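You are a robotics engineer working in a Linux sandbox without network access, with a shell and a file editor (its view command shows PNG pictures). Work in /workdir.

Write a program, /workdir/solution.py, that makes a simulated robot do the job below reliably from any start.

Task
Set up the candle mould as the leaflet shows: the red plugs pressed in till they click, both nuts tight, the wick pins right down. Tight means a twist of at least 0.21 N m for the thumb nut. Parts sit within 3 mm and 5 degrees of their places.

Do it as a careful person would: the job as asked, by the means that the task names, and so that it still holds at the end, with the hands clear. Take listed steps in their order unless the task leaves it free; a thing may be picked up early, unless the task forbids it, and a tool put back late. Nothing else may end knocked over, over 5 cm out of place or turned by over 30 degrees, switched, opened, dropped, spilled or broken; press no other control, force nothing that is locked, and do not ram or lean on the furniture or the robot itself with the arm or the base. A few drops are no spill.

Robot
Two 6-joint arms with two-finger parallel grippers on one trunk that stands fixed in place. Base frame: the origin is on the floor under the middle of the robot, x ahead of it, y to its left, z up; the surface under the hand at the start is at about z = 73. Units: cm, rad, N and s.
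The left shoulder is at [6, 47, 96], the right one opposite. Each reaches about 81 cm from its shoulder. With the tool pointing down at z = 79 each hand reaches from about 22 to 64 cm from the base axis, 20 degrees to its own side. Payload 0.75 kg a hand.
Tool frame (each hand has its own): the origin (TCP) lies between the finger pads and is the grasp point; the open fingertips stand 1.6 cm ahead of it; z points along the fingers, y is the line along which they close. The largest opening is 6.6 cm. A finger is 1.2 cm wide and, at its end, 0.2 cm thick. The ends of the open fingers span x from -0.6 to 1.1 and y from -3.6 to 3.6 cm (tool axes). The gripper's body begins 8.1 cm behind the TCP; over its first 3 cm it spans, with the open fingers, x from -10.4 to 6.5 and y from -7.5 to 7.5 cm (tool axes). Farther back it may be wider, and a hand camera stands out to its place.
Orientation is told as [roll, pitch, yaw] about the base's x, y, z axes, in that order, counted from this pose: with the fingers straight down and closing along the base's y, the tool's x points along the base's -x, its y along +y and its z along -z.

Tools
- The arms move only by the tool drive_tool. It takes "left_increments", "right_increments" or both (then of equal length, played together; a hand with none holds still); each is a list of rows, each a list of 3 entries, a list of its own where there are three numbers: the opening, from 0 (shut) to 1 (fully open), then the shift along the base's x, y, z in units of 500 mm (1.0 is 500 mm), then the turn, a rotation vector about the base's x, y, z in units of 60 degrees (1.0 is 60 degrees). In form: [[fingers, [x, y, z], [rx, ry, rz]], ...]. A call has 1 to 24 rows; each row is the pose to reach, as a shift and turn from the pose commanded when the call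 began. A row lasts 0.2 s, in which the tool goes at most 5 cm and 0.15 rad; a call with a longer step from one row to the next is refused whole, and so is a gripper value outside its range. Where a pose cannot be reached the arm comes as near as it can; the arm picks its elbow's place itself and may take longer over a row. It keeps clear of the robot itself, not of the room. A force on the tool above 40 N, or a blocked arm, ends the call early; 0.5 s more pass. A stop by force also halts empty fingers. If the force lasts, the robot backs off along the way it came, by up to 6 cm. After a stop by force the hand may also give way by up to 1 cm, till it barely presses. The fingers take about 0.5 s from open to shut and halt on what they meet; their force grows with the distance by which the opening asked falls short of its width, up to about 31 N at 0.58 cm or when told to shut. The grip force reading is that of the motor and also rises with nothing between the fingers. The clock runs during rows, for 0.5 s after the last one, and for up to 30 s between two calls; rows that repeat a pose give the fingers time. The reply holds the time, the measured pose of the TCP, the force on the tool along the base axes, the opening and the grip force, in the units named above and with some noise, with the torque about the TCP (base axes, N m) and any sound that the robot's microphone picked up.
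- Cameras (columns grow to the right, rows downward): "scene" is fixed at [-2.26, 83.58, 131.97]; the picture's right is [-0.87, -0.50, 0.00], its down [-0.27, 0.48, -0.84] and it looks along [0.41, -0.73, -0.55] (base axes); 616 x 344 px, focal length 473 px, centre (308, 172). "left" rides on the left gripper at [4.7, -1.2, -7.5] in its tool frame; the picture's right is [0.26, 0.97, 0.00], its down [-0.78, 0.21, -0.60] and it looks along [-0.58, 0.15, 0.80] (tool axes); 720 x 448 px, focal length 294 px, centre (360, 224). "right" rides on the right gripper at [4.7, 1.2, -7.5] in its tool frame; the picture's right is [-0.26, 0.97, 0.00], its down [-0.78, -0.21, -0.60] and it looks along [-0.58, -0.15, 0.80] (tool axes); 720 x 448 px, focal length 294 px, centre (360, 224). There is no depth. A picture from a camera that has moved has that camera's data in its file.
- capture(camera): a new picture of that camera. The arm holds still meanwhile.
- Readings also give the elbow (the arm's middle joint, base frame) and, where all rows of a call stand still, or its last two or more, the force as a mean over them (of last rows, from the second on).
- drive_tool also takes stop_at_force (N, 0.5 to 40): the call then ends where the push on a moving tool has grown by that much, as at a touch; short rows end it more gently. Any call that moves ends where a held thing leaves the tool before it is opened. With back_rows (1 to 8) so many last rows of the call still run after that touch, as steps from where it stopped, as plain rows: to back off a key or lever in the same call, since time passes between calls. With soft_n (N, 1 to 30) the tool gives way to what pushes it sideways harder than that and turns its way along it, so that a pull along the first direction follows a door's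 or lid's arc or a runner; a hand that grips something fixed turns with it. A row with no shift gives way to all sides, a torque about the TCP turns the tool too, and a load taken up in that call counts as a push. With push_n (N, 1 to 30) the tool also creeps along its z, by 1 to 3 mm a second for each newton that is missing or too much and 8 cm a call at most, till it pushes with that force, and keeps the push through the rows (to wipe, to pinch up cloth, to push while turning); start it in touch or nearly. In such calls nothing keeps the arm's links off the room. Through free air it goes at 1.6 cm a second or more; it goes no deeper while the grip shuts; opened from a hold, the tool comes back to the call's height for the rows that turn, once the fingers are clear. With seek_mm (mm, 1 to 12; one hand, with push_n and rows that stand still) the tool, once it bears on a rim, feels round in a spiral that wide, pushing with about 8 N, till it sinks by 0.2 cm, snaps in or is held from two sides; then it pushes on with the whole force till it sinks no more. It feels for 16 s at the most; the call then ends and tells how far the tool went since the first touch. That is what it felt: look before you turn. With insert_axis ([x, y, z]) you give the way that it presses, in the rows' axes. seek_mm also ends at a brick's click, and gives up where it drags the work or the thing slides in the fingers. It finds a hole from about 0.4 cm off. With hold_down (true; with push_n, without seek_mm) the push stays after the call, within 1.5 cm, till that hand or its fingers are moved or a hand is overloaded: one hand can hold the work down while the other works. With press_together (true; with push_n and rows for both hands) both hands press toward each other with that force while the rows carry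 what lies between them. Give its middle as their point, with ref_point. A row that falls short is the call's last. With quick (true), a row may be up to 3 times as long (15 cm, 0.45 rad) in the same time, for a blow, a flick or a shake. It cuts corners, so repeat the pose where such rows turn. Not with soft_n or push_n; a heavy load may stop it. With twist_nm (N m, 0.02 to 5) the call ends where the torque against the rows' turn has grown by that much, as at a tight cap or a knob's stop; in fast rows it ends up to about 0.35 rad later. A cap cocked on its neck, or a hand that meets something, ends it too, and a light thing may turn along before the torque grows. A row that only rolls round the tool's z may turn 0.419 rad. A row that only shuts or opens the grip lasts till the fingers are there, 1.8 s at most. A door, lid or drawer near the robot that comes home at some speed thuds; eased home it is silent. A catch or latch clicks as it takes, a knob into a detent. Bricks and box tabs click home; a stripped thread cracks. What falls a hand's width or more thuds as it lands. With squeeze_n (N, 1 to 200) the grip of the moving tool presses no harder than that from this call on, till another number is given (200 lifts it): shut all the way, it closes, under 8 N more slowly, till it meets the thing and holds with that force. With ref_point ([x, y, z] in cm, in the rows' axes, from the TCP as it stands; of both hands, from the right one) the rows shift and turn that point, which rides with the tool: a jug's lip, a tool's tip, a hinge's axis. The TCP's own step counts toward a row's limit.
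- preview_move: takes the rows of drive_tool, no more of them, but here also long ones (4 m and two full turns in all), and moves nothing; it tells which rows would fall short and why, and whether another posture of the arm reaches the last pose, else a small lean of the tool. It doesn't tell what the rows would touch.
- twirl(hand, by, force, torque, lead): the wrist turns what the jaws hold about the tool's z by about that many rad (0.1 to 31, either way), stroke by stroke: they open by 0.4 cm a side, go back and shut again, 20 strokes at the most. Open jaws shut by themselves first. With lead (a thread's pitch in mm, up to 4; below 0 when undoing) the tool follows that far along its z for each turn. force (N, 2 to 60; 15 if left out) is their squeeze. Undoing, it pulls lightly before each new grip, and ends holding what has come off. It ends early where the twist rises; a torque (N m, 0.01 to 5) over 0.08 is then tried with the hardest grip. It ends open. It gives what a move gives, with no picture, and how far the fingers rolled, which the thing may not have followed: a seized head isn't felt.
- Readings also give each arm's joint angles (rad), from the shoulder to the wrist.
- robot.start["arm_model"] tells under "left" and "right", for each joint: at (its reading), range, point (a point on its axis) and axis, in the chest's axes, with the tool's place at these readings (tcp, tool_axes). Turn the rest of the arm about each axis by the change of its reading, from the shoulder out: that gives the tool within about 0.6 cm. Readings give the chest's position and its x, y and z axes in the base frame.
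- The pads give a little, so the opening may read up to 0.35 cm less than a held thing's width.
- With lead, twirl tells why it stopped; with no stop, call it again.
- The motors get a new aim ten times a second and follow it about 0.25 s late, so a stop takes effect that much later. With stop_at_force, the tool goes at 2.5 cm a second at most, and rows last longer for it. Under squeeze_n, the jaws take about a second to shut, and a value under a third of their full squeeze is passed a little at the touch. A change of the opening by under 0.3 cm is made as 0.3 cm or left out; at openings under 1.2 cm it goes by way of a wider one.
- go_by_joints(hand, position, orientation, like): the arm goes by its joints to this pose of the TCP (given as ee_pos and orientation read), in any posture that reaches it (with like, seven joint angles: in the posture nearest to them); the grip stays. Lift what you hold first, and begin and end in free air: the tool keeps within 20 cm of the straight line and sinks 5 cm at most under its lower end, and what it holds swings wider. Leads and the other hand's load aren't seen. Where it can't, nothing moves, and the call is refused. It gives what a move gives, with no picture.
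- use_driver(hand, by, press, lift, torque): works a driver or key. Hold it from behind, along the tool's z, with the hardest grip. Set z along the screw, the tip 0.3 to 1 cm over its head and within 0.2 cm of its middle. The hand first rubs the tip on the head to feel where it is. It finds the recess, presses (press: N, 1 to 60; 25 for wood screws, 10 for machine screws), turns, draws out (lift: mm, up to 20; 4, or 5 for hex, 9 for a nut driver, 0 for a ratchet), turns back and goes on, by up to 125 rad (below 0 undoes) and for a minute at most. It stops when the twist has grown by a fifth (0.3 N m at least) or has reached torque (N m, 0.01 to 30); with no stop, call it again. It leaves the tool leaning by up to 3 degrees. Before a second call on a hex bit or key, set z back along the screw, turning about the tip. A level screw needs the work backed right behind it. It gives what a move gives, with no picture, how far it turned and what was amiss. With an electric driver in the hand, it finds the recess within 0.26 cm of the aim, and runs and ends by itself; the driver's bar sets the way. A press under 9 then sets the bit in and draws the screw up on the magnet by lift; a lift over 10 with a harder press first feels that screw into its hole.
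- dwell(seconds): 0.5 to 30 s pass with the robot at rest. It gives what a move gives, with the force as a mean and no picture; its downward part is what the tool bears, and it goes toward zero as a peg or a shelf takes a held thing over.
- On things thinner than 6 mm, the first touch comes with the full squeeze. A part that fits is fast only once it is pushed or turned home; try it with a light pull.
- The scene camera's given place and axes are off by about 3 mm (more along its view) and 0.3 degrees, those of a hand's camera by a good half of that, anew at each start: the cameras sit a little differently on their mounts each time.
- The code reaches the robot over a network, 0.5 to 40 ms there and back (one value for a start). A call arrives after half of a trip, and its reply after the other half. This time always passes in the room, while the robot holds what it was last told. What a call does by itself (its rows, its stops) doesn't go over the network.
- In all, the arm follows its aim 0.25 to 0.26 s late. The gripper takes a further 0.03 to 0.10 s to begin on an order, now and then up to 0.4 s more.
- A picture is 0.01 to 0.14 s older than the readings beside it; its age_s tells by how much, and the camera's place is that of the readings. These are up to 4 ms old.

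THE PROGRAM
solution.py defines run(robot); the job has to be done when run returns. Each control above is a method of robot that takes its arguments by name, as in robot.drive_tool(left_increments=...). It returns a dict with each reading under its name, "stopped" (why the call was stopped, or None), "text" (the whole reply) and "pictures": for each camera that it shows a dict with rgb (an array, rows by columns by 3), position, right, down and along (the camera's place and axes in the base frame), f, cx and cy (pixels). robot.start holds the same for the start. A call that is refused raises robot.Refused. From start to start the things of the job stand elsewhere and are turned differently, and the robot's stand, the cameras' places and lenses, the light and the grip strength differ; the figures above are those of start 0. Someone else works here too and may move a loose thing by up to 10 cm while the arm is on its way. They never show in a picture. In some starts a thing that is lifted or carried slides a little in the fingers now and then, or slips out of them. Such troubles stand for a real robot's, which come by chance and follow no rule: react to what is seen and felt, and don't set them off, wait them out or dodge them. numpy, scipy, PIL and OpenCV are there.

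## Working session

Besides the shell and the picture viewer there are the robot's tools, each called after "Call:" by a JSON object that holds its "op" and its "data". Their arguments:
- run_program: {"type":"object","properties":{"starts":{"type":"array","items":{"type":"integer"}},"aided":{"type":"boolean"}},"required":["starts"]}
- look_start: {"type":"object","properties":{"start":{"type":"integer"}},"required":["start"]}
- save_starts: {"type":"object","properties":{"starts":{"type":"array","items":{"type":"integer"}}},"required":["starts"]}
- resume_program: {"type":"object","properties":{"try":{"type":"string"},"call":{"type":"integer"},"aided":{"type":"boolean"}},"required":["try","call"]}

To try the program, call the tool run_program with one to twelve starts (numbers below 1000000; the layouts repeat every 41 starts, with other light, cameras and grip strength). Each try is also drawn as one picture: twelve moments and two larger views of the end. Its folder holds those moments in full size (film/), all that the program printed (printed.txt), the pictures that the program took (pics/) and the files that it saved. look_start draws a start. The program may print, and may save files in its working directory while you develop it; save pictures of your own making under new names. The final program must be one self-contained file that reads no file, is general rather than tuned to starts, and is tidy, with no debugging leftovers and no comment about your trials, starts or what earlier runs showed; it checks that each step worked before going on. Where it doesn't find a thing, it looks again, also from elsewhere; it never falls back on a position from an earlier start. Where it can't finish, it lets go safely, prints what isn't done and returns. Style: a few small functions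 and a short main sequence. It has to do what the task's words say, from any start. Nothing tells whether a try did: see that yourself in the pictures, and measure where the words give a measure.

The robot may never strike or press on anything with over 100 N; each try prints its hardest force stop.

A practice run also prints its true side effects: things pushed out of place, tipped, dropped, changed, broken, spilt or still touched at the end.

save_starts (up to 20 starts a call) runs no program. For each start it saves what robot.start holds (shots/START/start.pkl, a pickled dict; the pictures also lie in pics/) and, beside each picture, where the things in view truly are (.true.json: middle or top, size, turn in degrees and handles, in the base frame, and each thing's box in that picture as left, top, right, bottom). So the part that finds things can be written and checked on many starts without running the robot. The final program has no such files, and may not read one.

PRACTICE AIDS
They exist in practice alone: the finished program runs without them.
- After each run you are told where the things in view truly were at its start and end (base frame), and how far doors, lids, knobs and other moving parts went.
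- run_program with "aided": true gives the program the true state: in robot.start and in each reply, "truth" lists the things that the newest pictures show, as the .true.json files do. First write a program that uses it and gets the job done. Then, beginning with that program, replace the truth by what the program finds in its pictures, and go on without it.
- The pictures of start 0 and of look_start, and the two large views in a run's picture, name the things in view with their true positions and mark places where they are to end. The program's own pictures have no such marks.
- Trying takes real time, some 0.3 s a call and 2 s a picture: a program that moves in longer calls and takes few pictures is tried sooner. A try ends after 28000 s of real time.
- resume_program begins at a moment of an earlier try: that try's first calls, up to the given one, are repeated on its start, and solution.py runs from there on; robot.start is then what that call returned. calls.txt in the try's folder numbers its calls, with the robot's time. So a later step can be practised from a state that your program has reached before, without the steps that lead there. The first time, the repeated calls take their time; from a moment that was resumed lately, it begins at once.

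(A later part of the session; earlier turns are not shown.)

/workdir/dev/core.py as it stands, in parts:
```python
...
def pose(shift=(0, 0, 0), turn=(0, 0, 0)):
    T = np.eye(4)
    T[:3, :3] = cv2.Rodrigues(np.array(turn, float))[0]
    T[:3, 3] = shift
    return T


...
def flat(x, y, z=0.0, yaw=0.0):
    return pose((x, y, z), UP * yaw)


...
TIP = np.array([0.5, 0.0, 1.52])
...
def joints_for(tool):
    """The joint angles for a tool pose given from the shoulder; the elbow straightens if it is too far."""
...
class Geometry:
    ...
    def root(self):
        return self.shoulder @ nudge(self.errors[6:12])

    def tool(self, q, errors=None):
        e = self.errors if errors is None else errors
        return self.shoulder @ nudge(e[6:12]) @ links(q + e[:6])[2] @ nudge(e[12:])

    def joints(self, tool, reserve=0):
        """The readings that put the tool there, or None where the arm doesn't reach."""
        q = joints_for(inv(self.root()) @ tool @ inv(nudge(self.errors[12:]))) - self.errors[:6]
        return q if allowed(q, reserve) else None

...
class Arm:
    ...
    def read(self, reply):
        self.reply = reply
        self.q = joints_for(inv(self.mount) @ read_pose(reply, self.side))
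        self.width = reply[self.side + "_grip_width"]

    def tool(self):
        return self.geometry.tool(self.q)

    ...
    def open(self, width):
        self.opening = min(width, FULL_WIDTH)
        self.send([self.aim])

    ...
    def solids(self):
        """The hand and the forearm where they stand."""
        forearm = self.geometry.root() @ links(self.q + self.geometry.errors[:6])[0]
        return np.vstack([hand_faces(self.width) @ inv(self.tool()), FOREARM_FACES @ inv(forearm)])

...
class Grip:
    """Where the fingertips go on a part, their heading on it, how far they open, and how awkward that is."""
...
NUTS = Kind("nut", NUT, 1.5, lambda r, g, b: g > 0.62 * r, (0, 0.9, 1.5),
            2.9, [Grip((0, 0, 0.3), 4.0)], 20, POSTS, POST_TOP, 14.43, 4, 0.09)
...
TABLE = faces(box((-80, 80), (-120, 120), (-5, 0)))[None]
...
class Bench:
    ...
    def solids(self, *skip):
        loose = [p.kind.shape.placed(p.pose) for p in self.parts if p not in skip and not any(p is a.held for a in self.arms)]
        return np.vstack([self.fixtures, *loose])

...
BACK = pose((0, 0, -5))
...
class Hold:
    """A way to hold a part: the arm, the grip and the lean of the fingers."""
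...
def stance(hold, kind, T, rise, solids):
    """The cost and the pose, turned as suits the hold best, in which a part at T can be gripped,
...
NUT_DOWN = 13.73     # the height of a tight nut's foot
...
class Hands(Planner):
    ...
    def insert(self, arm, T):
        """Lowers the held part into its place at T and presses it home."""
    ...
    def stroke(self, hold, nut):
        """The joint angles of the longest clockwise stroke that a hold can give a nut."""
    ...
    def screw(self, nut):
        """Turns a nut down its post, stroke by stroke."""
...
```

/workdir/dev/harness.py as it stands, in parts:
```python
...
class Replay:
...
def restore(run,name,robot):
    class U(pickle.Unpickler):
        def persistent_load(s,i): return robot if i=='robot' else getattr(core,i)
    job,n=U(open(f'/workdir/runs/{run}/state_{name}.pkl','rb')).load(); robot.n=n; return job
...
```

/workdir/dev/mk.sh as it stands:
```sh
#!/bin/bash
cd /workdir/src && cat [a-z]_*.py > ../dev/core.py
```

```bash
cd /workdir; cat src/e_plan.py src/f_job.py; cat dev/harness.py
```

```text
# ---------------------------------------------------------------- planning

BACK = pose((0, 0, -5))
HOVER = 1.9         # how high a part is held over its place
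EASY, HARD = 1.5, 2.6     # costs of a carry


@dataclass(frozen=True)
class Hold:
    """A way to hold a part: the arm, the grip and the lean of the fingers."""
    arm: Arm
    grip: Grip
    tilt: float

    def tool(self):
        """The tool's pose in the part's frame."""
        return pose(self.grip.point + UP * 0.52 * abs(np.sin(self.tilt))) @ pointing(self.grip.yaw, self.tilt) @ pose(-TIP)

    def cost(self):
        return self.grip.cost + 0.4 * self.tilt ** 2 + 0.3 * (self.tilt < 0)


def holds(arms, kind):
    tilts = np.array([-30, -15, 0, 10, 20, 28, 35, 42] + [50, 58, 66] * (kind in (TUBES, PINS))) * DEG
    return [Hold(arm, grip, tilt) for arm in arms for grip in kind.grips for tilt in tilts]


def stance(hold, kind, T, rise, solids):
    """The cost and the pose, turned as suits the hold best, in which a part at T can be gripped,
    let go and lifted by rise."""
    arm, best = hold.arm, (np.inf, None)
    outward = np.arctan2(*(T - arm.geometry.root())[1::-1, 3])
    if kind.long:
        turns = [(0, heading(T) + half) for half in (0, np.pi)]
    else:
        turns = [(abs(t) / 100, outward + t * DEG) for t in sorted(range(-120, 121, 12), key=abs)]
    for cost, yaw in turns:
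        if cost > best[0]:
            break
        turned = flat(*T[:3, 3], yaw)
        tool = turned @ hold.tool()
        poses = [tool, pose(UP) @ tool, pose(UP * (1 + rise / 2)) @ tool, pose(UP * (rise + HOVER)) @ tool, tool @ BACK]
        joints = [arm.geometry.joints(P, 1) for P in poses]
        if any(q is None for q in joints) or arm.gaps(joints[0], solids, hold.grip.span, False).min() < 0.12:
            continue
        gap = min(arm.gaps(q, solids, hold.grip.span, False).min() for q in joints[1:])
        cost += 2 * max(0, 1.1 - gap) + 2 * max(0, 0.85 - min(q[2] for q in joints)) + max(0, 0.6 - min(q[4] for q in joints))
        if gap > 0.25 and cost < best[0]:
            best = cost, turned
    return best


def stances(arms, kind, T, rise, solids):
    """All holds that work for a part at T, each with its cost and the part's pose for it."""
    table = {hold: stance(hold, kind, T, rise, solids) for hold in holds(arms, kind)}
    return {hold: (cost + hold.cost(), turned)
            for hold, (cost, turned) in table.items() if turned is not None}


@dataclass
class Carry:
    """A part, the way it is held, and its poses where it is taken and where it is left."""
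    cost: float
    part: Part
    hold: Hold
    start: np.ndarray
    end: np.ndarray


def cheapest(part, starts, ends):
    """The best carry between two tables of stances, or None."""
    carries = [Carry(starts[h][0] + ends[h][0], part, h, starts[h][1], ends[h][1]) for h in starts if h in ends]
    return min(carries, key=lambda c: c.cost, default=None)


def way_out(kind, T):
    """How far a part at T has to rise to come free."""
    return (kind.mouth if on_mould(T) else 5.5 * (kind is PINS)) - T[2, 3]


class Planner(Bench):
    """Chooses the next carry: to a part's place, on the way there, or out of the way."""

    def stances(self, kind, T, *skip, extra=()):
        return stances(self.arms, kind, T, way_out(kind, T), np.vstack([TABLE, self.solids(*skip), *extra]))

    def loose(self, *kinds):
        parts = [p for p in self.parts if p.kind in kinds and not p.home]
        return sorted(parts, key=lambda p: distances(p.pose[None, :3, 3], BASE.faces[:1])[0])

    def open_spots(self, kind):
        """The places still to be filled, beginning at the end away from the parts."""
        filled = [p.pose[1, 3] for p in self.parts if p.kind is kind and p.home]
        side = np.sign(sum(p.pose[1, 3] for p in self.parts if p.kind is kind and not on_mould(p.pose)))
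        return sorted((y for y in kind.spots if all(abs(y - f) > 1 for f in filled)), key=lambda y: y * side)

    def stations(self, part, near):
        """Free places where a part can wait, the nearest to a point first."""
        if part.kind is PINS:
            taken = [p.pose[1, 3] for p in self.parts if p.kind is PINS and on_mould(p.pose)]
            places = [flat(0, y, PINS.seat) for y in HOLES if all(abs(y - t) > 1 for t in taken)]
        else:
            solids = self.solids(part)
            places = [flat(x, y) for x in np.arange(-28, 9, 2.0) for y in np.arange(-40, 41, 2.0)
                      if (abs(y) > 21 or x < -8) and (self.free_table @ (x, y, 1)).max() < 0.5]
            places = (T for T in sorted(places, key=lambda T: norm(T[:2, 3] - near))
                      if distances(apply(T, part.kind.skin), solids).min() > 2)
        tried = [part.pose]
        for T in places:
            if len(tried) < 14 and all(norm((T - U)[:2, 3]) > 3.5 for U in tried):
                tried.append(T)
                yield T

    def shelve(self, part, near, suits):
        """A carry that takes a part to a station; suits tells what the next step from there would cost."""
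        starts, best, lowest = self.stances(part.kind, part.pose, part), None, np.inf
        for T in self.stations(part, near) if starts else ():
            carry = cheapest(part, starts, self.stances(part.kind, T, part))
            cost = carry.cost + suits(T) if carry else np.inf
            if cost < lowest:
                best, lowest = carry, cost
            if lowest < 2 * EASY:
                break
        return best

    def onward(self, part, T, ends):
        carry = cheapest(part, self.stances(part.kind, T, part), ends)
        return carry.cost if carry else np.inf

    def make_room(self, kind, T, *skip):
        """A carry that takes away a loose part which keeps the hands from a part at T."""
        def gap(part):
            return distances(T[None, :3, 3], part.kind.shape.placed(part.pose)).min()

        near = sorted((p for p in self.loose(*KINDS[:-1]) if p not in skip and gap(p) < 14), key=gap)
        for blocker in near:
            if self.stances(kind, T, blocker, *skip) or self.stances(kind, T, *near[:near.index(blocker) + 1], *skip):
                away = blocker.pose[:2, 3] + 12 * (blocker.pose - T)[:2, 3] / norm((blocker.pose - T)[:2, 3])
                carry = self.shelve(blocker, away, lambda U: 0 if self.stances(
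                    kind, T, *near, *skip, extra=[blocker.kind.shape.placed(U)]) else np.inf)
                if carry:
                    return carry
        return None

    def toward(self, kind, y):
        """The next carry toward filling this place."""
        seat, loose = flat(0, y, kind.seat), self.loose(kind)
        ends = self.stances(kind, seat)
        middle = (self.arms[0].geometry.root() + self.arms[1].geometry.root())[:2, 3] / 2 + (29, 0)
        direct = []
        for part in loose:
            direct.append(cheapest(part, self.stances(kind, part.pose, part), self.stances(kind, seat, part) if not ends else ends))
            if direct[-1] and direct[-1].cost < (np.inf if part.waiting else EASY):
                return direct[-1]
        best = min(filter(None, direct), key=lambda c: c.cost, default=None)
        if best and best.cost < HARD:
            return best
        options = chain((self.shelve(p, middle, lambda T: self.onward(p, T, ends)) for p in loose if ends), [best],
                        (self.make_room(kind, T, *skip) for T, *skip in ([(p.pose, p) for p in loose] if ends else [(seat,)])))
        carry = next(filter(None, options), None)
        if carry is None:
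            raise Trouble(f"no way to bring a {kind.name} to its place")
        return carry

    def rescue(self, kinds):
        """A carry for a part of these kinds that the growing mould would shut in, or None."""
        for part in self.loose(*kinds):
            earlier = KINDS[:KINDS.index(part.kind)]
            mould = [k.shape.placed(flat(0, y, k.seat)) for k in earlier for y in k.spots]

            def later(T):
                table = self.stances(part.kind, T, part, *self.loose(*earlier), extra=mould)
                return min((cost for cost, _ in table.values()), default=np.inf)

            if not part.waiting and later(part.pose) > HARD:
                carry = self.shelve(part, (-12, part.pose[1, 3]), later)
                if carry:
                    return carry
        return None


# ---------------------------------------------------------------- handling

NUT_DOWN = 13.73     # the height of a tight nut's foot
SPIRAL = [(0, 0), (0, 0), (0.12, 0), (-0.12, 0), (0, 0.12), (0, -0.12), (0.17, 0.17), (-0.17, -0.17), (0.17, -0.17), (-0.17, 0.17)]


class Lost(Trouble):
    """A part is not where it was thought to be."""


class Hands(Planner):
    def pick(self, carry):
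        part, hold, arm, kind = carry.part, carry.hold, carry.hold.arm, carry.part.kind
        self.park(self.other(arm))
        arm.opening = hold.grip.span
        self.travel(arm, arm.geometry.joints(carry.start @ hold.tool() @ BACK))
        found = fit([self.look(arm)], kind.shape, carry.start, standing(kind, 0.2), [self.solids(part)])
        print("  pick", kind.name, carry.start[:3, 3].round(1), arm.side, "tilt", round(hold.tilt / DEG), hold.grip.point[1], "hd", round(heading(carry.start) / DEG), "moved", offset(inv(carry.start) @ found.pose)[:3].round(2), round(found.match, 2), found.count, "to", carry.end[:3, 3].round(1), "hd", round(heading(carry.end) / DEG), "cost", round(carry.cost, 1), "t", arm.reply["time_s"])  #D
        if found.match < 0.45:
            self.parts.remove(part)
            raise Lost(f"a {kind.name} is not where it was", part.pose[:3, 3])
        part.pose = found.pose
        arm.settle(part.pose @ hold.tool(), [TIP], 0.15)
        arm.close(kind.squeeze)
        arm.held, arm.hold, arm.grip = part, hold, inv(arm.tool()) @ part.pose
        print("    width", arm.width, arm.reply[arm.side + "_finger_force"], "off", (apply(arm.grip, hold.grip.point) - TIP).round(2))  #D
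        arm.grip[1, 3] -= apply(arm.grip, hold.grip.point)[1]
        arm.glide(pose(UP * (way_out(kind, part.pose) + HOVER)) @ arm.tool())

    def bring(self, arm, T):
        self.travel(arm, arm.geometry.joints(T @ inv(arm.grip)))

    def let_go(self, arm):
        part, arm.held = arm.held, None
        part.pose = arm.tool() @ arm.grip
        arm.opening = arm.hold.grip.span
        arm.press(TIP, 0)
        arm.glide(arm.tool() @ BACK)

    def regard(self, arm, helped=()):
        """Measures how the held part sits in the fingers, where it may have slid."""
        kind = arm.held.kind
        views = [self.look(arm), *helped]
        tool = views[0].camera @ inv(arm.lens)
        give = max(0, 1 - (arm.width + 0.1) / kind.width) * (kind is PLUGS)
        squash = np.diag([1 + give / 6, 1 - give, 1, 1])
        fits = []
        for slide in (0.12, 0.7):
            doubt = carried(spread([slide, 0.04, slide], np.array([1, 12 * slide, 1]) * DEG), inv(arm.grip) @ pose(TIP))
            fits.append(fit(views, kind.shape, tool @ arm.grip @ squash, doubt, [self.solids()]))
        found = fits[int(fits[1].match > fits[0].match + 0.1)]
        u, _, vt = np.linalg.svd((found.pose @ inv(squash))[:3, :3])
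        found.pose[:3, :3] = u @ vt
        change = offset(inv(tool @ arm.grip) @ found.pose)  #D
        print("    in hand", (change[:3] * 10).round(1), (change[3:] / DEG).round(1), [round(float(f.match), 2) for f in fits], found.count, "base", [(round(float(v.found.match), 2), v.found.count) for v in views], ((tool - arm.tool())[:3, 3] * 10).round(1))  #D
        if found.match > 0.45:
            arm.grip = inv(tool) @ found.pose
        if getattr(self.robot, "truth", None): self.robot.tell(self, arm, tool @ arm.grip)  #D
        return found

    def helper_view(self, arm, target):
        """A view of a point from the other arm's camera; none if that can't get there."""
        helper = self.other(arm)
        outward = np.arctan2(*(target - helper.geometry.root()[:3, 3])[1::-1])
        q = next(self.viewpoints(helper, target, outward, 45 * DEG, 24), None)
        if q is None:
            return []
        self.travel(helper, q)
        return [self.look(helper)]

    def report(self, arm, tag, T):  #D
        P = arm.tool() @ arm.grip  #D
        print("     ", tag, (P[:3, 3] - T[:3, 3] * (1, 1, 0)).round(2), (swing(inv(T) @ P) / DEG).round(1), arm.reply.get(arm.side + "_mean force", arm.reply[arm.side + "_contact_force"]), arm.width, arm.heard)  #D

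    def insert(self, arm, T):
        """Lowers the held part into its place at T and presses it home."""
        kind = arm.held.kind
        feet = [(0, y, 0) for y in POSTS] if kind.long else [(0, 0, 0)]

        def at(z, x=0, y=0):
            return pose((x, y, z - T[2, 3])) @ T @ inv(arm.grip)

        self.bring(arm, at(kind.mouth + HOVER) @ arm.grip)
        arm.heard = ""
        for x, y in SPIRAL:
            self.regard(arm, self.helper_view(arm, T[:3, 3] * (1, 1, 0) + UP * kind.mouth) if kind is PINS else ())
            arm.settle(at(kind.mouth + 0.3, x, y), apply(arm.grip, feet), kind.care)
            arm.glide(at(kind.mouth - 0.8, x, y), pace=0.35)
            self.report(arm, "probe", T)  #D
            if apply(arm.tool() @ arm.grip, feet)[:, 2].max() < kind.mouth - 0.3:
                break
            arm.glide(at(kind.mouth + 1))
        else:
            raise Trouble(f"a {kind.name} does not go into its place")
        arm.glide(at(kind.seat), pace=0.8)
        self.report(arm, "down", T)  #D
        for extra in (0, 4, 8):
            arm.press(arm.grip[:3, 3], kind.push + extra)
            self.report(arm, kind.push + extra, T)  #D
            if arm.heard or kind is not PLUGS and (arm.tool() @ arm.grip)[2, 3] < kind.seat + 0.15:
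                break

    def set_down(self, arm, T):
        self.bring(arm, pose(UP * HOVER) @ T)
        self.regard(arm)
        arm.settle(pose(UP * 0.2) @ T @ inv(arm.grip), [TIP], 0.2)
        arm.glide(pose(-UP * 0.2) @ T @ inv(arm.grip), pace=0.4)

    def check(self, arm, part, T):
        found = fit([self.look(arm)], part.kind.shape, T, spread([0.15, 0.15, 0.2], [1.5 * DEG] * 2, 0.01), [self.solids(part)])
        print("    check", (offset(inv(T) @ found.pose)[:3] * 10).round(1), (offset(inv(T) @ found.pose)[3:] / DEG).round(1), round(found.match, 2), found.count)  #D
        if getattr(self.robot, "truth", None): self.robot.tell(self, None, T, part.kind)  #D
        part.pose = T

    def move(self, carry):
        arm = carry.hold.arm
        self.pick(carry)
        (self.insert if on_mould(carry.end) else self.set_down)(arm, carry.end)
        self.let_go(arm)
        self.check(arm, carry.part, carry.end)

    def stroke(self, hold, nut):
        """The joint angles of the longest clockwise stroke that a hold can give a nut."""
        arm, solids, halves = hold.arm, np.vstack([TABLE, self.solids(nut)]), []
        outward = np.arctan2(*(nut.pose - arm.geometry.root())[1::-1, 3])
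        for way in (1, -1):
            yaws = outward + way * np.arange(3, 140, 6) * DEG
            path = (arm.geometry.joints(flat(*nut.pose[:2, 3], NUT_DOWN, yaw) @ hold.tool(), 1) for yaw in yaws)
            halves.append(list(takewhile(lambda q: q is not None and arm.gaps(q, solids, hold.grip.span).min() > 0.3, path)))
        return halves[0][::-1] + halves[1]

    def screw(self, nut):
        """Turns a nut down its post, stroke by stroke."""
        grips = [(Grip((-TIP[0], 0, 0.5), 5.2), 0)] + [(Grip((0, 0, 0.5), 5.2), t * DEG) for t in (10, 20, 28, 35, 42)]
        strokes = {Hold(arm, *grip): None for arm in self.arms for grip in grips}
        strokes = {hold: self.stroke(hold, nut) for hold in strokes}
        hold = max(strokes, key=lambda h: len(strokes[h]) * (1 - 0.5 * h.tilt))
        arm, path = hold.arm, strokes[hold]
        print("  screw", arm.side, round(hold.tilt / DEG), len(path) * 6, {(h.arm.side[0], round(h.tilt / DEG)): len(p) * 6 for h, p in strokes.items() if p})  #D
        middle = arm.geometry.tool(path[len(path) // 2])
        self.park(self.other(arm))
        arm.opening = hold.grip.span
        self.travel(arm, arm.geometry.joints(middle @ BACK))
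        arm.settle(middle, [TIP], 0.2)
        back = path[len(path) // 2::-1]
        for count in range(int(50 / (len(path) * 6 * DEG))):
            arm.follow(back)
            arm.close(15)
            self.robot.nut(self, arm, nut, hold, "shut")  #D
            try:
                arm.follow(path, twist_nm=0.15)
            except Stopped:
                self.robot.nut(self, arm, nut, hold, "stop", True)  #D
                return arm, hold, path
            self.robot.nut(self, arm, nut, hold, "turned", True)  #D
            arm.open(hold.grip.span)
            back = path[::-1]
        raise Trouble("a nut does not come tight")


class Job(Hands):
    def fill(self, kind, y):
        for _ in range(6):
            carry = self.toward(kind, y)
            try:
                self.move(carry)
            except Lost as lost:
                self.search(lost.args[1])
                continue
            carry.part.waiting = True
            if carry.part.kind is kind and norm(carry.end[:3, 3] - (0, y, kind.seat)) < 0.1:
                carry.part.home = True
                return
        raise Trouble(f"a {kind.name} is not in its place")

    def step(self, kind):
        if kind in (TUBES, PANS):
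            while carry := self.rescue((BARS, NUTS)):
                self.move(carry)
                carry.part.waiting = True
        for y in self.open_spots(kind):
            self.fill(kind, y)
import pickle,cv2,time,numpy as np
np.set_printoptions(precision=2,suppress=True,linewidth=200)
def pack(r):
    r=dict(r)
    if r.get('pictures'): r['pictures']={k:dict(p,rgb=cv2.imencode('.png',p['rgb'],[cv2.IMWRITE_PNG_COMPRESSION,1])[1]) for k,p in r['pictures'].items()}
    return r
def unpack(r):
    r=dict(r)
    if r.get('pictures'): r['pictures']={k:dict(p,rgb=cv2.imdecode(p['rgb'],1)) for k,p in r['pictures'].items()}
    return r
import os,core
def now():
    open('tick','w').write('x'); return os.stat('tick').st_mtime
class Rec:
    """records all calls"""
    def __init__(s,robot,n=0):
        s.robot=robot; s.start=robot.start; s.Refused=robot.Refused; s.f=open('calls.pkl','wb'); s.n=n; s.t={}; s.last=now(); s.truth=s.start.get('truth')
        pickle.dump(('start',{},pack(s.start)),s.f)
    def nut(s,j,arm,nut,hold,tag,truth=False):
        P=arm.tool()@np.linalg.inv(hold.tool()); r=arm.reply; h=arm.side
        print('     ',tag,r['time_s'],(P[:3,3]-(0,nut.pose[1,3],13.73)).round(2),round(core.heading(P)/core.DEG),'F',r[h+'_contact_force'],'T',r[h+'_ft_torque'],arm.width,r[h+'_finger_force'],arm.heard,end=' ')
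        if truth and s.truth:
            s.capture(camera=h); print([(t['centre'],t['yaw']) for t in s.truth if t['name']=='thumb nut' and t['centre'][2]>76],end='')
        print()
    def tell(s,j,arm,P,kind=None):
        kind=kind or arm.held.kind; name,h={'plug':('rubber plug',1.2),'tube':('mould tube',4.25),'pan':('pouring pan',.7),'bar':('wick bar',.6),'nut':('thumb nut',.75),'pin':('wick pin',6.5)}[kind.name]
        a=j.arms[0]; o=(a.mount[:3,3]-a.geometry.root()[:3,3]); o=np.array([round((o[0]-.2)/5)*5+.2,round(o[1]/5)*5,73])
        c=core.apply(P,(0,0,h)); t=[x for x in s.truth if x['name']==name]
        if not t: return
        x=min(t,key=lambda x:np.linalg.norm(np.array(x['centre'])-o-c)); print('         true-est',((np.array(x['centre'])-o-c)*10).round(1),x['yaw'],x['tilt'])
    def __getattr__(s,name):
        def call(**k):
            t=now(); a=s.t.setdefault('cpu',[0,0]); a[1]+=t-s.last; r=getattr(s.robot,name)(**k); s.n+=1; a=s.t.setdefault(name,[0,0]); a[0]+=1; s.last=now(); a[1]+=s.last-t
            if r.get('truth'): s.truth=r['truth']
            pickle.dump((name,k,pack(r)),s.f); s.f.flush(); return r
        return call
def calls(run):
    f=open(f'/workdir/runs/{run}/calls.pkl','rb'); L=[]
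    while True:
        try: L.append(pickle.load(f))
        except EOFError: return L
class End(BaseException): pass
class Replay:
    class Refused(Exception): pass
    def __init__(s,run,n=0):
        s.L=calls(run); s.start=unpack(s.L[0][2]); s.n=n; s.k=0; s.truth=None
    def __getattr__(s,name):
        def call(**k):
            s.k+=1; s.n+=1
            if s.k>=len(s.L) or s.L[s.k][0]!=name: raise End(f'{s.k} {name}')
            r=unpack(s.L[s.k][2]); s.truth=r.get('truth') or s.truth; return r
        return call
import io,core
NAMES=['PLUGS','TUBES','PANS','BARS','NUTS','PINS']
class P(pickle.Pickler):
    def persistent_id(s,o):
        if isinstance(o,(Rec,Replay)): return 'robot'
        if isinstance(o,core.Kind): return NAMES[core.KINDS.index(o)]
def save(job,name):
    P(open(f'state_{name}.pkl','wb')).dump((job,job.robot.n)); print('== checkpoint',name,'call',job.robot.n,'t',max(a.reply['time_s'] for a in job.arms),{k:(v[0],round(v[1])) for k,v in job.robot.t.items()})
def restore(run,name,robot):
    class U(pickle.Unpickler):
        def persistent_load(s,i): return robot if i=='robot' else getattr(core,i)
    job,n=U(open(f'/workdir/runs/{run}/state_{name}.pkl','rb')).load(); robot.n=n; return job
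def extra(r): return [l for l in r['text'].split('\n') if not l.startswith(('left_','right_','time','chest'))]
```

```bash
cd /workdir; bash dev/mk.sh; python3 -c "
import sys; sys.path.insert(0,'dev')
import core, harness; print('ok')"; cat dev/plan.py; cat dev/sol_pipeline.py; ls runs | tail -20
```

```text
ok
"""offline planner test on all layouts"""
from core import *
import pickle,json,sys,time
def world(i,seed=0):
    s=pickle.load(open(f'../shots/{i}/start.pkl','rb'))
    class R: start=s
    j=Job(R); t=json.load(open(f'../shots/{i}/pics/000_scene.true.json'))['things']
    seen={}
    for c in ('scene','left','right'):
        for x in json.load(open(f'../shots/{i}/pics/000_{c}.true.json'))['things']: seen[x['name'],tuple(x['centre'])]=x
    t=list(seen.values())
    pins=[x['centre'] for x in t if x['name']=='wick pin']; bx=pins[0][0]-8; by=max(p[1] for p in pins)+19.4
    by=round(by/5)*5
    rng=np.random.default_rng(seed+i)
    for a in j.arms:
        side=np.sign(a.mount[1,3]); a.geometry.shoulder=pose((-bx,-by,-73))@a.mount; a.geometry.errors[:6]=rng.normal(0,1.8*DEG,6)*(seed>0)
        a.q=joints_for(pose((23, -4 * side, 8)) @ pointing(-0.2 * side, 0))
    j.fixtures=np.vstack([BASE.faces,STAND@pose((bx,by,73)),BLOCK.placed(flat(8,-24.5)),LEAFLET.placed(flat(11.5,1))])
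    K={'rubber plug':PLUGS,'mould tube':TUBES,'pouring pan':PANS,'wick bar':BARS,'thumb nut':NUTS}
    for x in t:
        if x['name'] in K:
            k=K[x['name']]; j.parts.append(Part(k,flat(x['centre'][0]-bx,x['centre'][1]-by,0,(x['yaw']-90)*DEG*k.long)))
    for n in range(4): j.parts.append(Part(PINS,flat(8,-19.4-3.4*n,.5)))
    for k in KINDS:
        while len([p for p in j.parts if p.kind is k])<len(k.spots):
            n=len(j.parts); j.parts.append(Part(k,flat(-5-(n-14)*5,(-38 if k is TUBES else 40)))); print('   (made up',k.name,')')
    j.free_table=ConvexHull([p.pose[:2,3] for p in j.parts]).equations
    return j,(round(bx),by)
def go(i,seed=0):
    j,b=world(i,seed); log=[]; t0=time.time()
    def at(a,T): a.q=a.goal=a.geometry.joints(T)
    def trav(a,q,what):
        if q is None: log.append('!NOIK'+what); return
        p=a.route(q,j.obstacles(a),4 if a.held else 13)
        if p is None: log.append('!NOROUTE'+what)
        a.q=a.goal=q
    def move(c):
        a=c.hold.arm; k=c.part.kind; o=j.other(a); side=np.sign(o.mount[1,3]); rest=joints_for(pose((23,-4*side,8))@pointing(-.2*side,0))
        if abs(o.q-rest).max()>.05: trav(o,rest,'park')
        G=c.hold.tool(); a.width=c.hold.grip.span; trav(a,a.geometry.joints(c.start@G@BACK),'pick'); a.held=c.part; a.grip=inv(G); a.width=k.width
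        at(a,pose(UP*(way_out(k,c.start)+HOVER))@c.start@G); trav(a,a.geometry.joints(pose(UP*(way_out(k,c.end)+HOVER))@c.end@G),'bring')
        if k is PINS:
            target=c.end[:3,3]*(1,1,0)+UP*k.mouth; q=next(j.viewpoints(o,target,np.arctan2(*(target-o.geometry.root()[:3,3])[1::-1]),45*DEG,24),None); trav(o,q,'helper')
        a.held=None; a.width=c.hold.grip.span; c.part.pose=c.end; at(a,c.end@G@BACK)
        log.append('%s%s%d%s(%.1f)'%(k.name[:2],a.side[0].upper(),round(c.hold.tilt/DEG),('s%d'%c.hold.grip.point[1] if c.hold.grip.point[1] else '')+('' if on_mould(c.end) else '->%d,%d'%tuple(c.end[:2,3])),c.cost))
    j.move=move
    try:
        for k in KINDS: j.step(k)
    except Trouble as e: log.append('FAIL '+str(e))
    print(i,b,'%.0fs'%(time.time()-t0),' '.join(log),flush=True)
if __name__=='__main__':
    for i in eval(sys.argv[1]): go(i,int(sys.argv[2]) if len(sys.argv)>2 else 0)
import os
for v in ('OMP_NUM_THREADS','OPENBLAS_NUM_THREADS'): os.environ[v]='1'
import sys; sys.path.insert(0,'/workdir/dev')
from core import *
from harness import *
cv2.setNumThreads(1)
def run(robot):
    r=Rec(robot); so=sys.stdout; sys.stdout=open('log.txt','w',buffering=1)
    try:
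        j=Job(r); j.explore(); save(j,'explored')
        for k in KINDS[:4]:
            j.step(k); save(j,k.name)
    except Trouble as e:
        print('TROUBLE',e); print('TROUBLE',e,file=so); save(j,'trouble')
    finally: sys.stdout=so
015_start3
015_start8
016_start0
016_start1
016_start19
016_start2
016_start3
016_start8
016_start9
017_start0
017_start1
017_start2
018_start0
018_start1
018_start12
018_start19
018_start2
018_start3
019_start3
020_start29
```

Call:
{"op": "resume_program", "data": {"try": "018_start12", "call": 343, "aided": true}}

```text
start 12: the program ran to its end; ended at 686 s after 17 calls; force stops 0; side effects: none; picture: runs/021_start12/film.png
truly, at the start (base frame, cm): pouring pan middle [36.7, -13.3, 73.7], turned -84.0 degrees; wick bar middle [46.8, -7.1, 73.6], turned -86.0 degrees; mould tube middle [60.7, -16.7, 77.2], turned -94.0 degrees; wick pin middle [63.2, -24.5, 80.0], turned -90.0 degrees; mould tube middle [45.0, -41.7, 77.2], turned -113.0 degrees; wick pin middle [63.2, -27.9, 80.0], turned -90.0 degrees; mould tube middle [49.6, -33.7, 77.2], turned -61.0 degrees; wick pin middle [63.2, -31.3, 80.0], turned -90.0 degrees; mould tube middle [36.4, -36.6, 77.2], turned -41.0 degrees; wick pin middle [63.2, -34.7, 80.0], turned -90.0 degrees; rubber plug middle [37.6, 24.4, 74.2], turned -58.0 degrees; rubber plug middle [40.1, 16.4, 74.2], turned -113.0 degrees; rubber plug middle [51.9, 15.7, 74.2], turned -90.0 degrees; rubber plug middle [46.2, 15.0, 74.2], turned -90.0 degrees; thumb nut middle [71.1, 22.7, 73.7], turned 38.0 degrees; thumb nut middle [39.7, 6.5, 73.7], turned 124.0 degrees
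truly, at the end (base frame, cm): pouring pan middle [55.2, -5.1, 84.8], turned 90.0 degrees; wick bar middle [55.3, -4.9, 86.1], turned 90.0 degrees; mould tube middle [55.2, -12.5, 79.8], turned -89.0 degrees; wick pin middle [63.2, -24.5, 80.0], turned -90.0 degrees; mould tube middle [55.2, -7.5, 79.8], turned -82.0 degrees; wick pin middle [63.2, -27.9, 80.0], turned -90.0 degrees; mould tube middle [55.2, 2.5, 79.8], turned 3.0 degrees; wick pin middle [63.2, -31.3, 80.0], turned -90.0 degrees; mould tube middle [55.2, -2.5, 79.8], turned 30.0 degrees; wick pin middle [63.2, -34.7, 80.0], turned -90.0 degrees; rubber plug middle [55.2, 2.5, 75.4], turned -4.0 degrees; rubber plug middle [55.2, -2.5, 75.4], turned -139.0 degrees; rubber plug middle [55.2, -7.5, 75.4], turned -166.0 degrees; rubber plug middle [55.2, -12.5, 75.4], turned -165.0 degrees; thumb nut middle [71.1, 22.7, 73.7], turned 38.0 degrees; thumb nut middle [55.2, -16.8, 88.2], turned 99.0 degrees
TROUBLE the right arm has no clear way
```

```bash
cd /workdir; cat runs/021_start12/log.txt; ls runs/021_start12
```

```text
  pick nut [-15.6  11.4   0.1] right tilt 20 0 hd 58 moved [-0.01 -0.03 -0.03] 0.85 65 to [  0.  -11.8  14.4] hd 32 cost 0.1 t 662.2
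       settle [2.4, 0.7]
    width 2.72 18.1 off [ 0.12 -0.    0.2 ]
    in hand [ 0.4 -0.1 -0.3] [-0.2  0.6  0. ] [0.6, 0.57] 43 base [(0.94, 17)] [-0.  0.  0.]
         true-est [ 0.2  0.  -0.4] 99.0 1
       settle [0.8]
      probe [ 0.01  0.   14.45] [-0.1  0.2 -0.1] [-0.1, 0.7, 2.7] 2.72 
      down [-0.01  0.01 14.46] [ 0.1  0.2 -0. ] [0.8, 0.4, -1.0] 2.72 
      4 [ 0.01 -0.   14.45] [-0.1  0.1 -0.1] [0.4, 0.2, 4.3] 2.72 
    check [ 0.5 -0.2 -0.6] [0.3 0.3 0. ] 0.83 65
         true-est [0.  0.  0.2] 99.0 0
== checkpoint on-11 call 360 t 685.9 {'cpu': (0, 1), 'drive_tool': (14, 41), 'capture': (3, 4)}
  screw right 0 276 {('r', 0): 276, ('r', 10): 192, ('r', 20): 180, ('r', 28): 180, ('r', 35): 180, ('r', 42): 180}
TROUBLE the right arm has no clear way
== checkpoint trouble call 360 t 685.9 {'cpu': (0, 1), 'drive_tool': (14, 41), 'capture': (3, 4)}
calls.pkl
calls.txt
film
film.png
log.txt
pics
printed.txt
solution.py
state_on-11.pkl
state_trouble.pkl
tick
```

View /workdir/runs/021_start12/film.png

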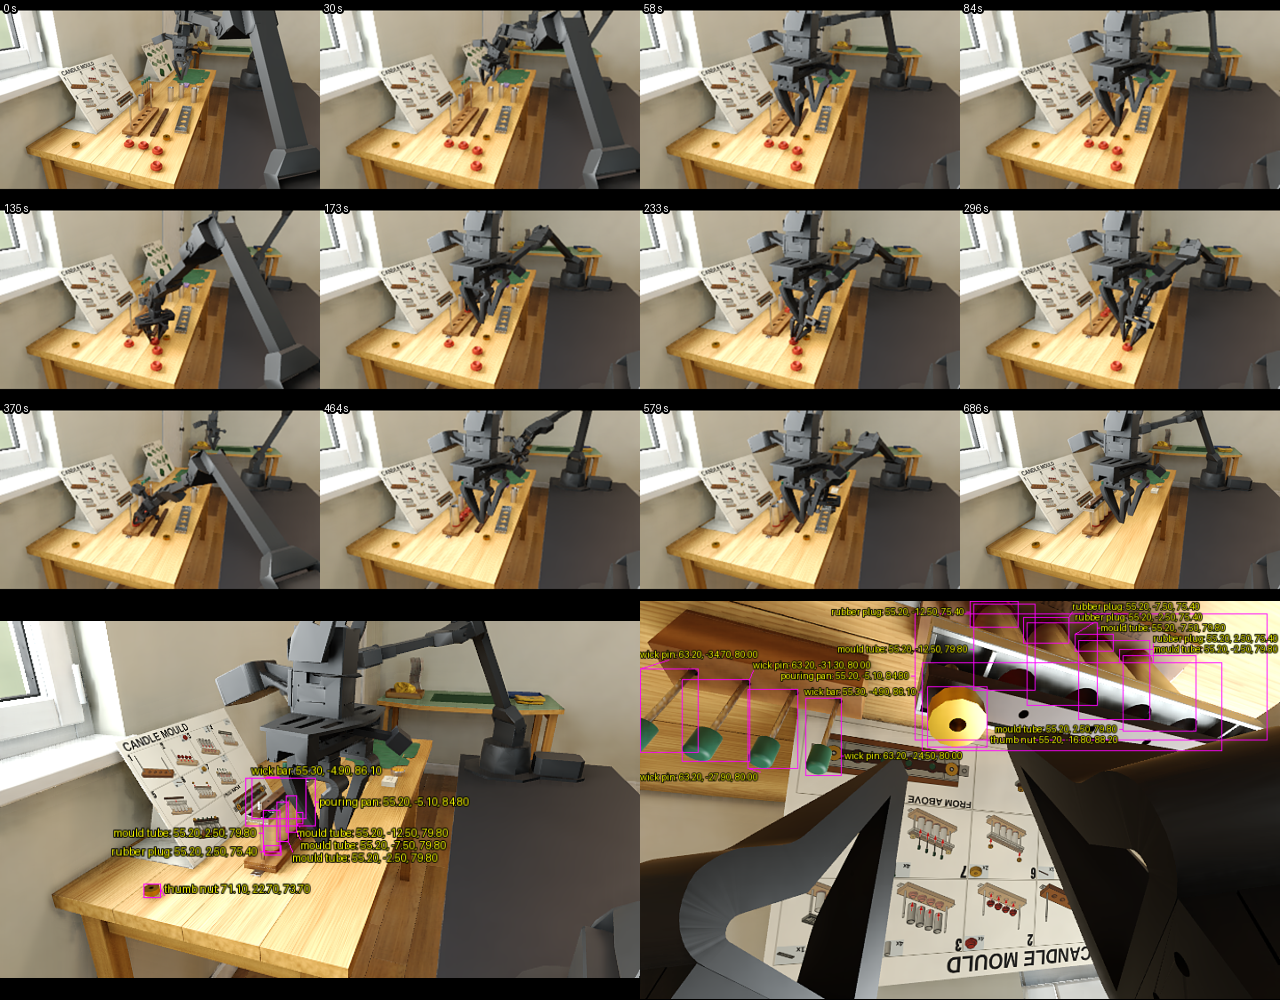

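```bash
cd /workdir/dev; cat > t11.py <<'E'
from core import *
from harness import *
r=Replay('021_start12'); j=restore('021_start12','trouble',r)
nut=[p for p in j.parts if p.kind is NUTS and p.home][0]; arm=j.arms[1]
hold=Hold(arm,Grip((-TIP[0],0,.5),5.2),0); path=j.stroke(hold,nut)
print(np.array(path)[::5]); m=arm.geometry.tool(path[len(path)//2]); print(arm.geometry.joints(m@BACK), joints_for(inv(arm.geometry.root())@m@BACK))
E
python3 t11.py
```

```text
[[ 0.55  0.94  0.64 -0.01  1.56 -2.31]
 [ 0.55  0.94  0.63 -0.01  1.56 -1.78]
 [ 0.55  0.95  0.63 -0.01  1.57 -1.26]
 [ 0.55  0.95  0.62 -0.01  1.57 -0.74]
 [ 0.55  0.95  0.62 -0.    1.57 -0.21]
 [ 0.55  0.95  0.63 -0.    1.57  0.31]
 [ 0.55  0.95  0.63  0.    1.57  0.83]
 [ 0.55  0.94  0.64  0.    1.56  1.36]
 [ 0.55  0.94  0.64  0.    1.56  1.88]
 [ 0.55  0.94  0.64 -0.    1.56  2.4 ]]
None [ 0.54  1.    0.33 -0.    1.8   0.05]
```

```bash
cd /workdir; python3 - <<'E'
s=open('src/f_job.py').read()
s=s.replace('''        strokes = {Hold(arm, *grip): None for arm in self.arms for grip in grips}
        strokes = {hold: self.stroke(hold, nut) for hold in strokes}
''','''        solids = np.vstack([TABLE, self.solids(nut)])
        entries = {Hold(arm, *grip): None for arm in self.arms for grip in grips}
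        entries = {hold: stance(hold, NUTS, flat(*nut.pose[:2, 3], NUT_DOWN), 0, solids)[1] for hold in entries}
        strokes = {hold: self.stroke(hold, nut) for hold in entries if entries[hold] is not None}
''')
s=s.replace('''        middle = arm.geometry.tool(path[len(path) // 2])
''','''        middle = entries[hold] @ hold.tool()
''')
s=s.replace('''        back = path[len(path) // 2::-1]
''','''        back = path[np.argmin(norm(path - arm.q, axis=1))::-1]
''')
open('src/f_job.py','w').write(s)
E
bash dev/mk.sh; cd dev; cat > t11.py <<'E'
from core import *
from harness import *
r=Replay('021_start12'); j=restore('021_start12','trouble',r)
nut=[p for p in j.parts if p.kind is NUTS and p.home][0]; arm=j.arms[1]
try: j.screw(nut)
except End as e: print(e)
E
python3 t11.py
```

```text
  screw right 10 192 {('r', 10): 192, ('r', 20): 180, ('r', 28): 180, ('r', 35): 180, ('r', 42): 180}
2 drive_tool
```

Call:
{"op": "resume_program", "data": {"try": "018_start12", "call": 343, "aided": true}}

```text
start 12: the program ran to its end; ended at 942 s after 118 calls; force stops 0; side effects: none; picture: runs/022_start12/film.png
truly, at the start (base frame, cm): pouring pan middle [36.7, -13.3, 73.7], turned -84.0 degrees; wick bar middle [46.8, -7.1, 73.6], turned -86.0 degrees; mould tube middle [60.7, -16.7, 77.2], turned -94.0 degrees; wick pin middle [63.2, -24.5, 80.0], turned -90.0 degrees; mould tube middle [45.0, -41.7, 77.2], turned -113.0 degrees; wick pin middle [63.2, -27.9, 80.0], turned -90.0 degrees; mould tube middle [49.6, -33.7, 77.2], turned -61.0 degrees; wick pin middle [63.2, -31.3, 80.0], turned -90.0 degrees; mould tube middle [36.4, -36.6, 77.2], turned -41.0 degrees; wick pin middle [63.2, -34.7, 80.0], turned -90.0 degrees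; rubber plug middle [37.6, 24.4, 74.2], turned -58.0 degrees; rubber plug middle [40.1, 16.4, 74.2], turned -113.0 degrees; rubber plug middle [51.9, 15.7, 74.2], turned -90.0 degrees; rubber plug middle [46.2, 15.0, 74.2], turned -90.0 degrees; thumb nut middle [71.1, 22.7, 73.7], turned 38.0 degrees; thumb nut middle [39.7, 6.5, 73.7], turned 124.0 degrees
truly, at the end (base frame, cm): pouring pan middle [55.2, -5.1, 85.4], turned 90.0 degrees; wick bar middle [55.3, -5.0, 86.7], turned 90.0 degrees; mould tube middle [55.2, -12.5, 79.9], turned -89.0 degrees; wick pin middle [63.2, -24.5, 80.0], turned -90.0 degrees; mould tube middle [55.2, -7.5, 79.9], turned -82.0 degrees; wick pin middle [63.2, -27.9, 80.0], turned -90.0 degrees; mould tube middle [55.2, 2.5, 79.9], turned 3.0 degrees; wick pin middle [63.2, -31.3, 80.0], turned -90.0 degrees; mould tube middle [55.2, -2.5, 79.9], turned 30.0 degrees; wick pin middle [63.2, -34.7, 80.0], turned -90.0 degrees; rubber plug middle [55.2, 2.5, 75.4], turned -4.0 degrees; thumb nut middle [71.1, 22.7, 73.7], turned 38.0 degrees; thumb nut middle [55.2, -16.8, 87.3], turned 98.0 degrees; mould leaflet middle [78.5, -8.5, 86.3], turned -90.0 degrees; tea packet middle [38.7, -54.0, 73.9], turned -90.0 degrees
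TROUBLE a nut does not come tight
```

```bash
cd /workdir; cat runs/022_start12/log.txt
```

```text
  pick nut [-15.6  11.4   0.1] right tilt 20 0 hd 58 moved [-0.02 -0.01 -0.03] 0.84 65 to [  0.  -11.8  14.4] hd 32 cost 0.1 t 662.2
       settle [2.2, 1.4]
    width 2.72 19.5 off [ 0.2  -0.07  0.18]
    in hand [ 0.5 -0.2 -0.3] [-0.1 -0.1  0. ] [0.55, 0.56] 43 base [(1.0, 16)] [-0. -0.  0.]
         true-est [-0.4 -0.7  0.4] 99.0 1
       settle [1.2, 0.3]
      probe [ 0.02  0.04 14.47] [-0.1 -0.3  0. ] [0.7, 0.6, 2.1] 2.72 
      down [ 0.01  0.05 14.47] [ 0.  -0.   0.1] [0.0, -0.2, -1.1] 2.72 
      4 [ 0.    0.04 14.47] [0.  0.1 0.1] [-0.4, 0.1, 1.5] 2.72 
    check [ 0.2  0.  -0.1] [-0.1  0.6  0. ] 0.85 65
         true-est [0.  0.  0.2] 99.0 0
== checkpoint on-11 call 361 t 687.7 {'cpu': (0, 1), 'drive_tool': (15, 55), 'capture': (3, 4)}
  screw right 10 192 {('r', 10): 192, ('r', 20): 180, ('r', 28): 180, ('r', 35): 180, ('r', 42): 180}
       settle [0.7]
      shut 699.6 [-0.12  0.22  0.1 ] 125 F [-0.3, -0.9, 2.0] T [-0.09, 0.06, -0.08] 2.74 15.9  
      turned 706.7 [ 0.12 -0.13  0.04] -61 F [-2.4, -2.8, 0.2] T [-0.06, 0.01, 0.04] 2.72 16.1  [([55.2, -16.8, 88.1], -83.0)]
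      shut 716.7 [-0.09  0.15 -0.  ] 125 F [-1.7, -0.9, 0.6] T [-0.08, 0.01, -0.01] 2.72 15.6  
      turned 724.2 [ 0.08 -0.1  -0.03] -61 F [-2.1, -1.8, -0.1] T [-0.05, 0.03, 0.07] 2.72 15.5  [([55.2, -16.8, 88.1], 96.0)]
      shut 734.5 [-0.12  0.22  0.05] 125 F [-0.1, -0.6, 2.3] T [-0.02, -0.02, -0.07] 2.77 13.3  
      turned 741.5 [ 0.09 -0.14 -0.03] -61 F [-0.6, -1.3, 0.1] T [-0.03, 0.07, 0.04] 2.72 14.8  [([55.2, -16.8, 88.0], -83.0)]
      shut 751.8 [-0.12  0.17 -0.07] 125 F [-2.6, -1.3, 1.6] T [0.0, -0.06, -0.02] 2.72 14.5  
      turned 759.7 [ 0.11 -0.17 -0.07] -61 F [-1.7, -2.5, -0.4] T [-0.03, 0.03, 0.04] 2.72 14.2  [([55.2, -16.8, 87.9], 97.0)]
      shut 769.8 [-0.1   0.11 -0.07] 125 F [-2.3, -1.6, 0.3] T [-0.05, 0.0, -0.07] 2.72 15.4  
      turned 776.8 [ 0.08 -0.07 -0.1 ] -61 F [-2.5, -1.9, 0.2] T [0.14, -0.12, 0.09] 2.72 15.9  [([55.2, -16.8, 87.9], -84.0)]
      shut 787.3 [-0.12  0.18 -0.17] 125 F [-2.6, -1.7, -0.2] T [0.01, -0.01, -0.01] 2.74 15.2  
      turned 794.8 [ 0.07 -0.1  -0.18] -61 F [-0.7, -3.0, -0.1] T [0.0, -0.04, 0.06] 2.72 15.8  [([55.2, -16.8, 87.8], 97.0)]
      shut 805.0 [-0.11  0.19  0.05] 125 F [-4.4, -2.0, 0.1] T [0.03, 0.01, -0.02] 2.74 15.1  
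      turned 812.1 [ 0.1  -0.14  0.02] -62 F [-2.7, -3.3, -0.7] T [0.08, -0.17, 0.03] 2.72 14.2  [([55.2, -16.8, 87.8], -84.0)]
      shut 822.2 [-0.12  0.2  -0.2 ] 125 F [-2.7, -1.1, 0.5] T [0.01, -0.07, -0.03] 2.74 14.8  
      turned 829.3 [ 0.09 -0.14 -0.18] -61 F [-1.2, -1.8, -0.6] T [-0.01, -0.03, 0.08] 2.72 14.7  [([55.2, -16.8, 87.7], 96.0)]
      shut 839.3 [-0.11  0.18  0.03] 125 F [-1.6, -0.2, 2.2] T [-0.03, 0.03, -0.05] 2.74 15.7  
      turned 846.8 [ 0.1  -0.12 -0.  ] -62 F [0.4, -1.3, 1.1] T [-0.13, 0.15, 0.06] 2.72 14.3  [([55.2, -16.8, 87.6], -84.0)]
      shut 857.0 [-0.14  0.25 -0.15] 125 F [-2.8, -1.2, 0.9] T [-0.03, 0.01, -0.05] 2.74 15.4  
      turned 865.0 [ 0.09 -0.15 -0.14] -61 F [-0.4, -1.6, -0.1] T [0.0, 0.06, 0.04] 2.72 14.6  [([55.2, -16.8, 87.6], 96.0)]
      shut 875.4 [-0.14  0.2  -0.17] 125 F [-2.6, -0.8, -0.7] T [-0.03, -0.02, 0.01] 2.74 14.9  
      turned 882.7 [ 0.1  -0.15 -0.15] -62 F [-0.1, -0.7, 0.0] T [-0.04, 0.08, 0.02] 2.72 14.6  [([55.2, -16.8, 87.5], -84.0)]
      shut 892.7 [-0.12  0.21  0.02] 125 F [-3.1, -0.5, -0.2] T [0.0, -0.04, 0.01] 2.74 14.3  
      turned 899.9 [ 0.1  -0.13 -0.01] -62 F [-2.5, -3.1, -0.6] T [0.05, -0.18, 0.06] 2.72 14.1  [([55.2, -16.8, 87.4], 96.0)]
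      shut 909.9 [-0.09  0.12 -0.13] 125 F [-2.9, -0.7, -0.3] T [0.03, -0.04, -0.05] 2.8 12.3  
      turned 920.6 [ 0.06 -0.06 -0.11] -62 F [-0.9, -1.4, -0.4] T [0.05, 0.1, 0.08] 2.72 14.7  [([55.2, -16.8, 87.4], -83.0)]
      shut 930.6 [-0.06  0.12 -0.03] 124 F [3.3, 0.9, 7.2] T [-0.13, 0.02, -0.07] 2.74 15.7  
      turned 941.3 [ 0.05 -0.03 -0.01] -61 F [-4.3, -2.1, 0.0] T [0.17, -0.18, 0.19] 2.72 15.0  [([55.2, -16.8, 87.3], 97.0)]
TROUBLE a nut does not come tight
== checkpoint trouble call 461 t 942.3 {'cpu': (0, 3), 'drive_tool': (101, 560), 'capture': (17, 21)}
```

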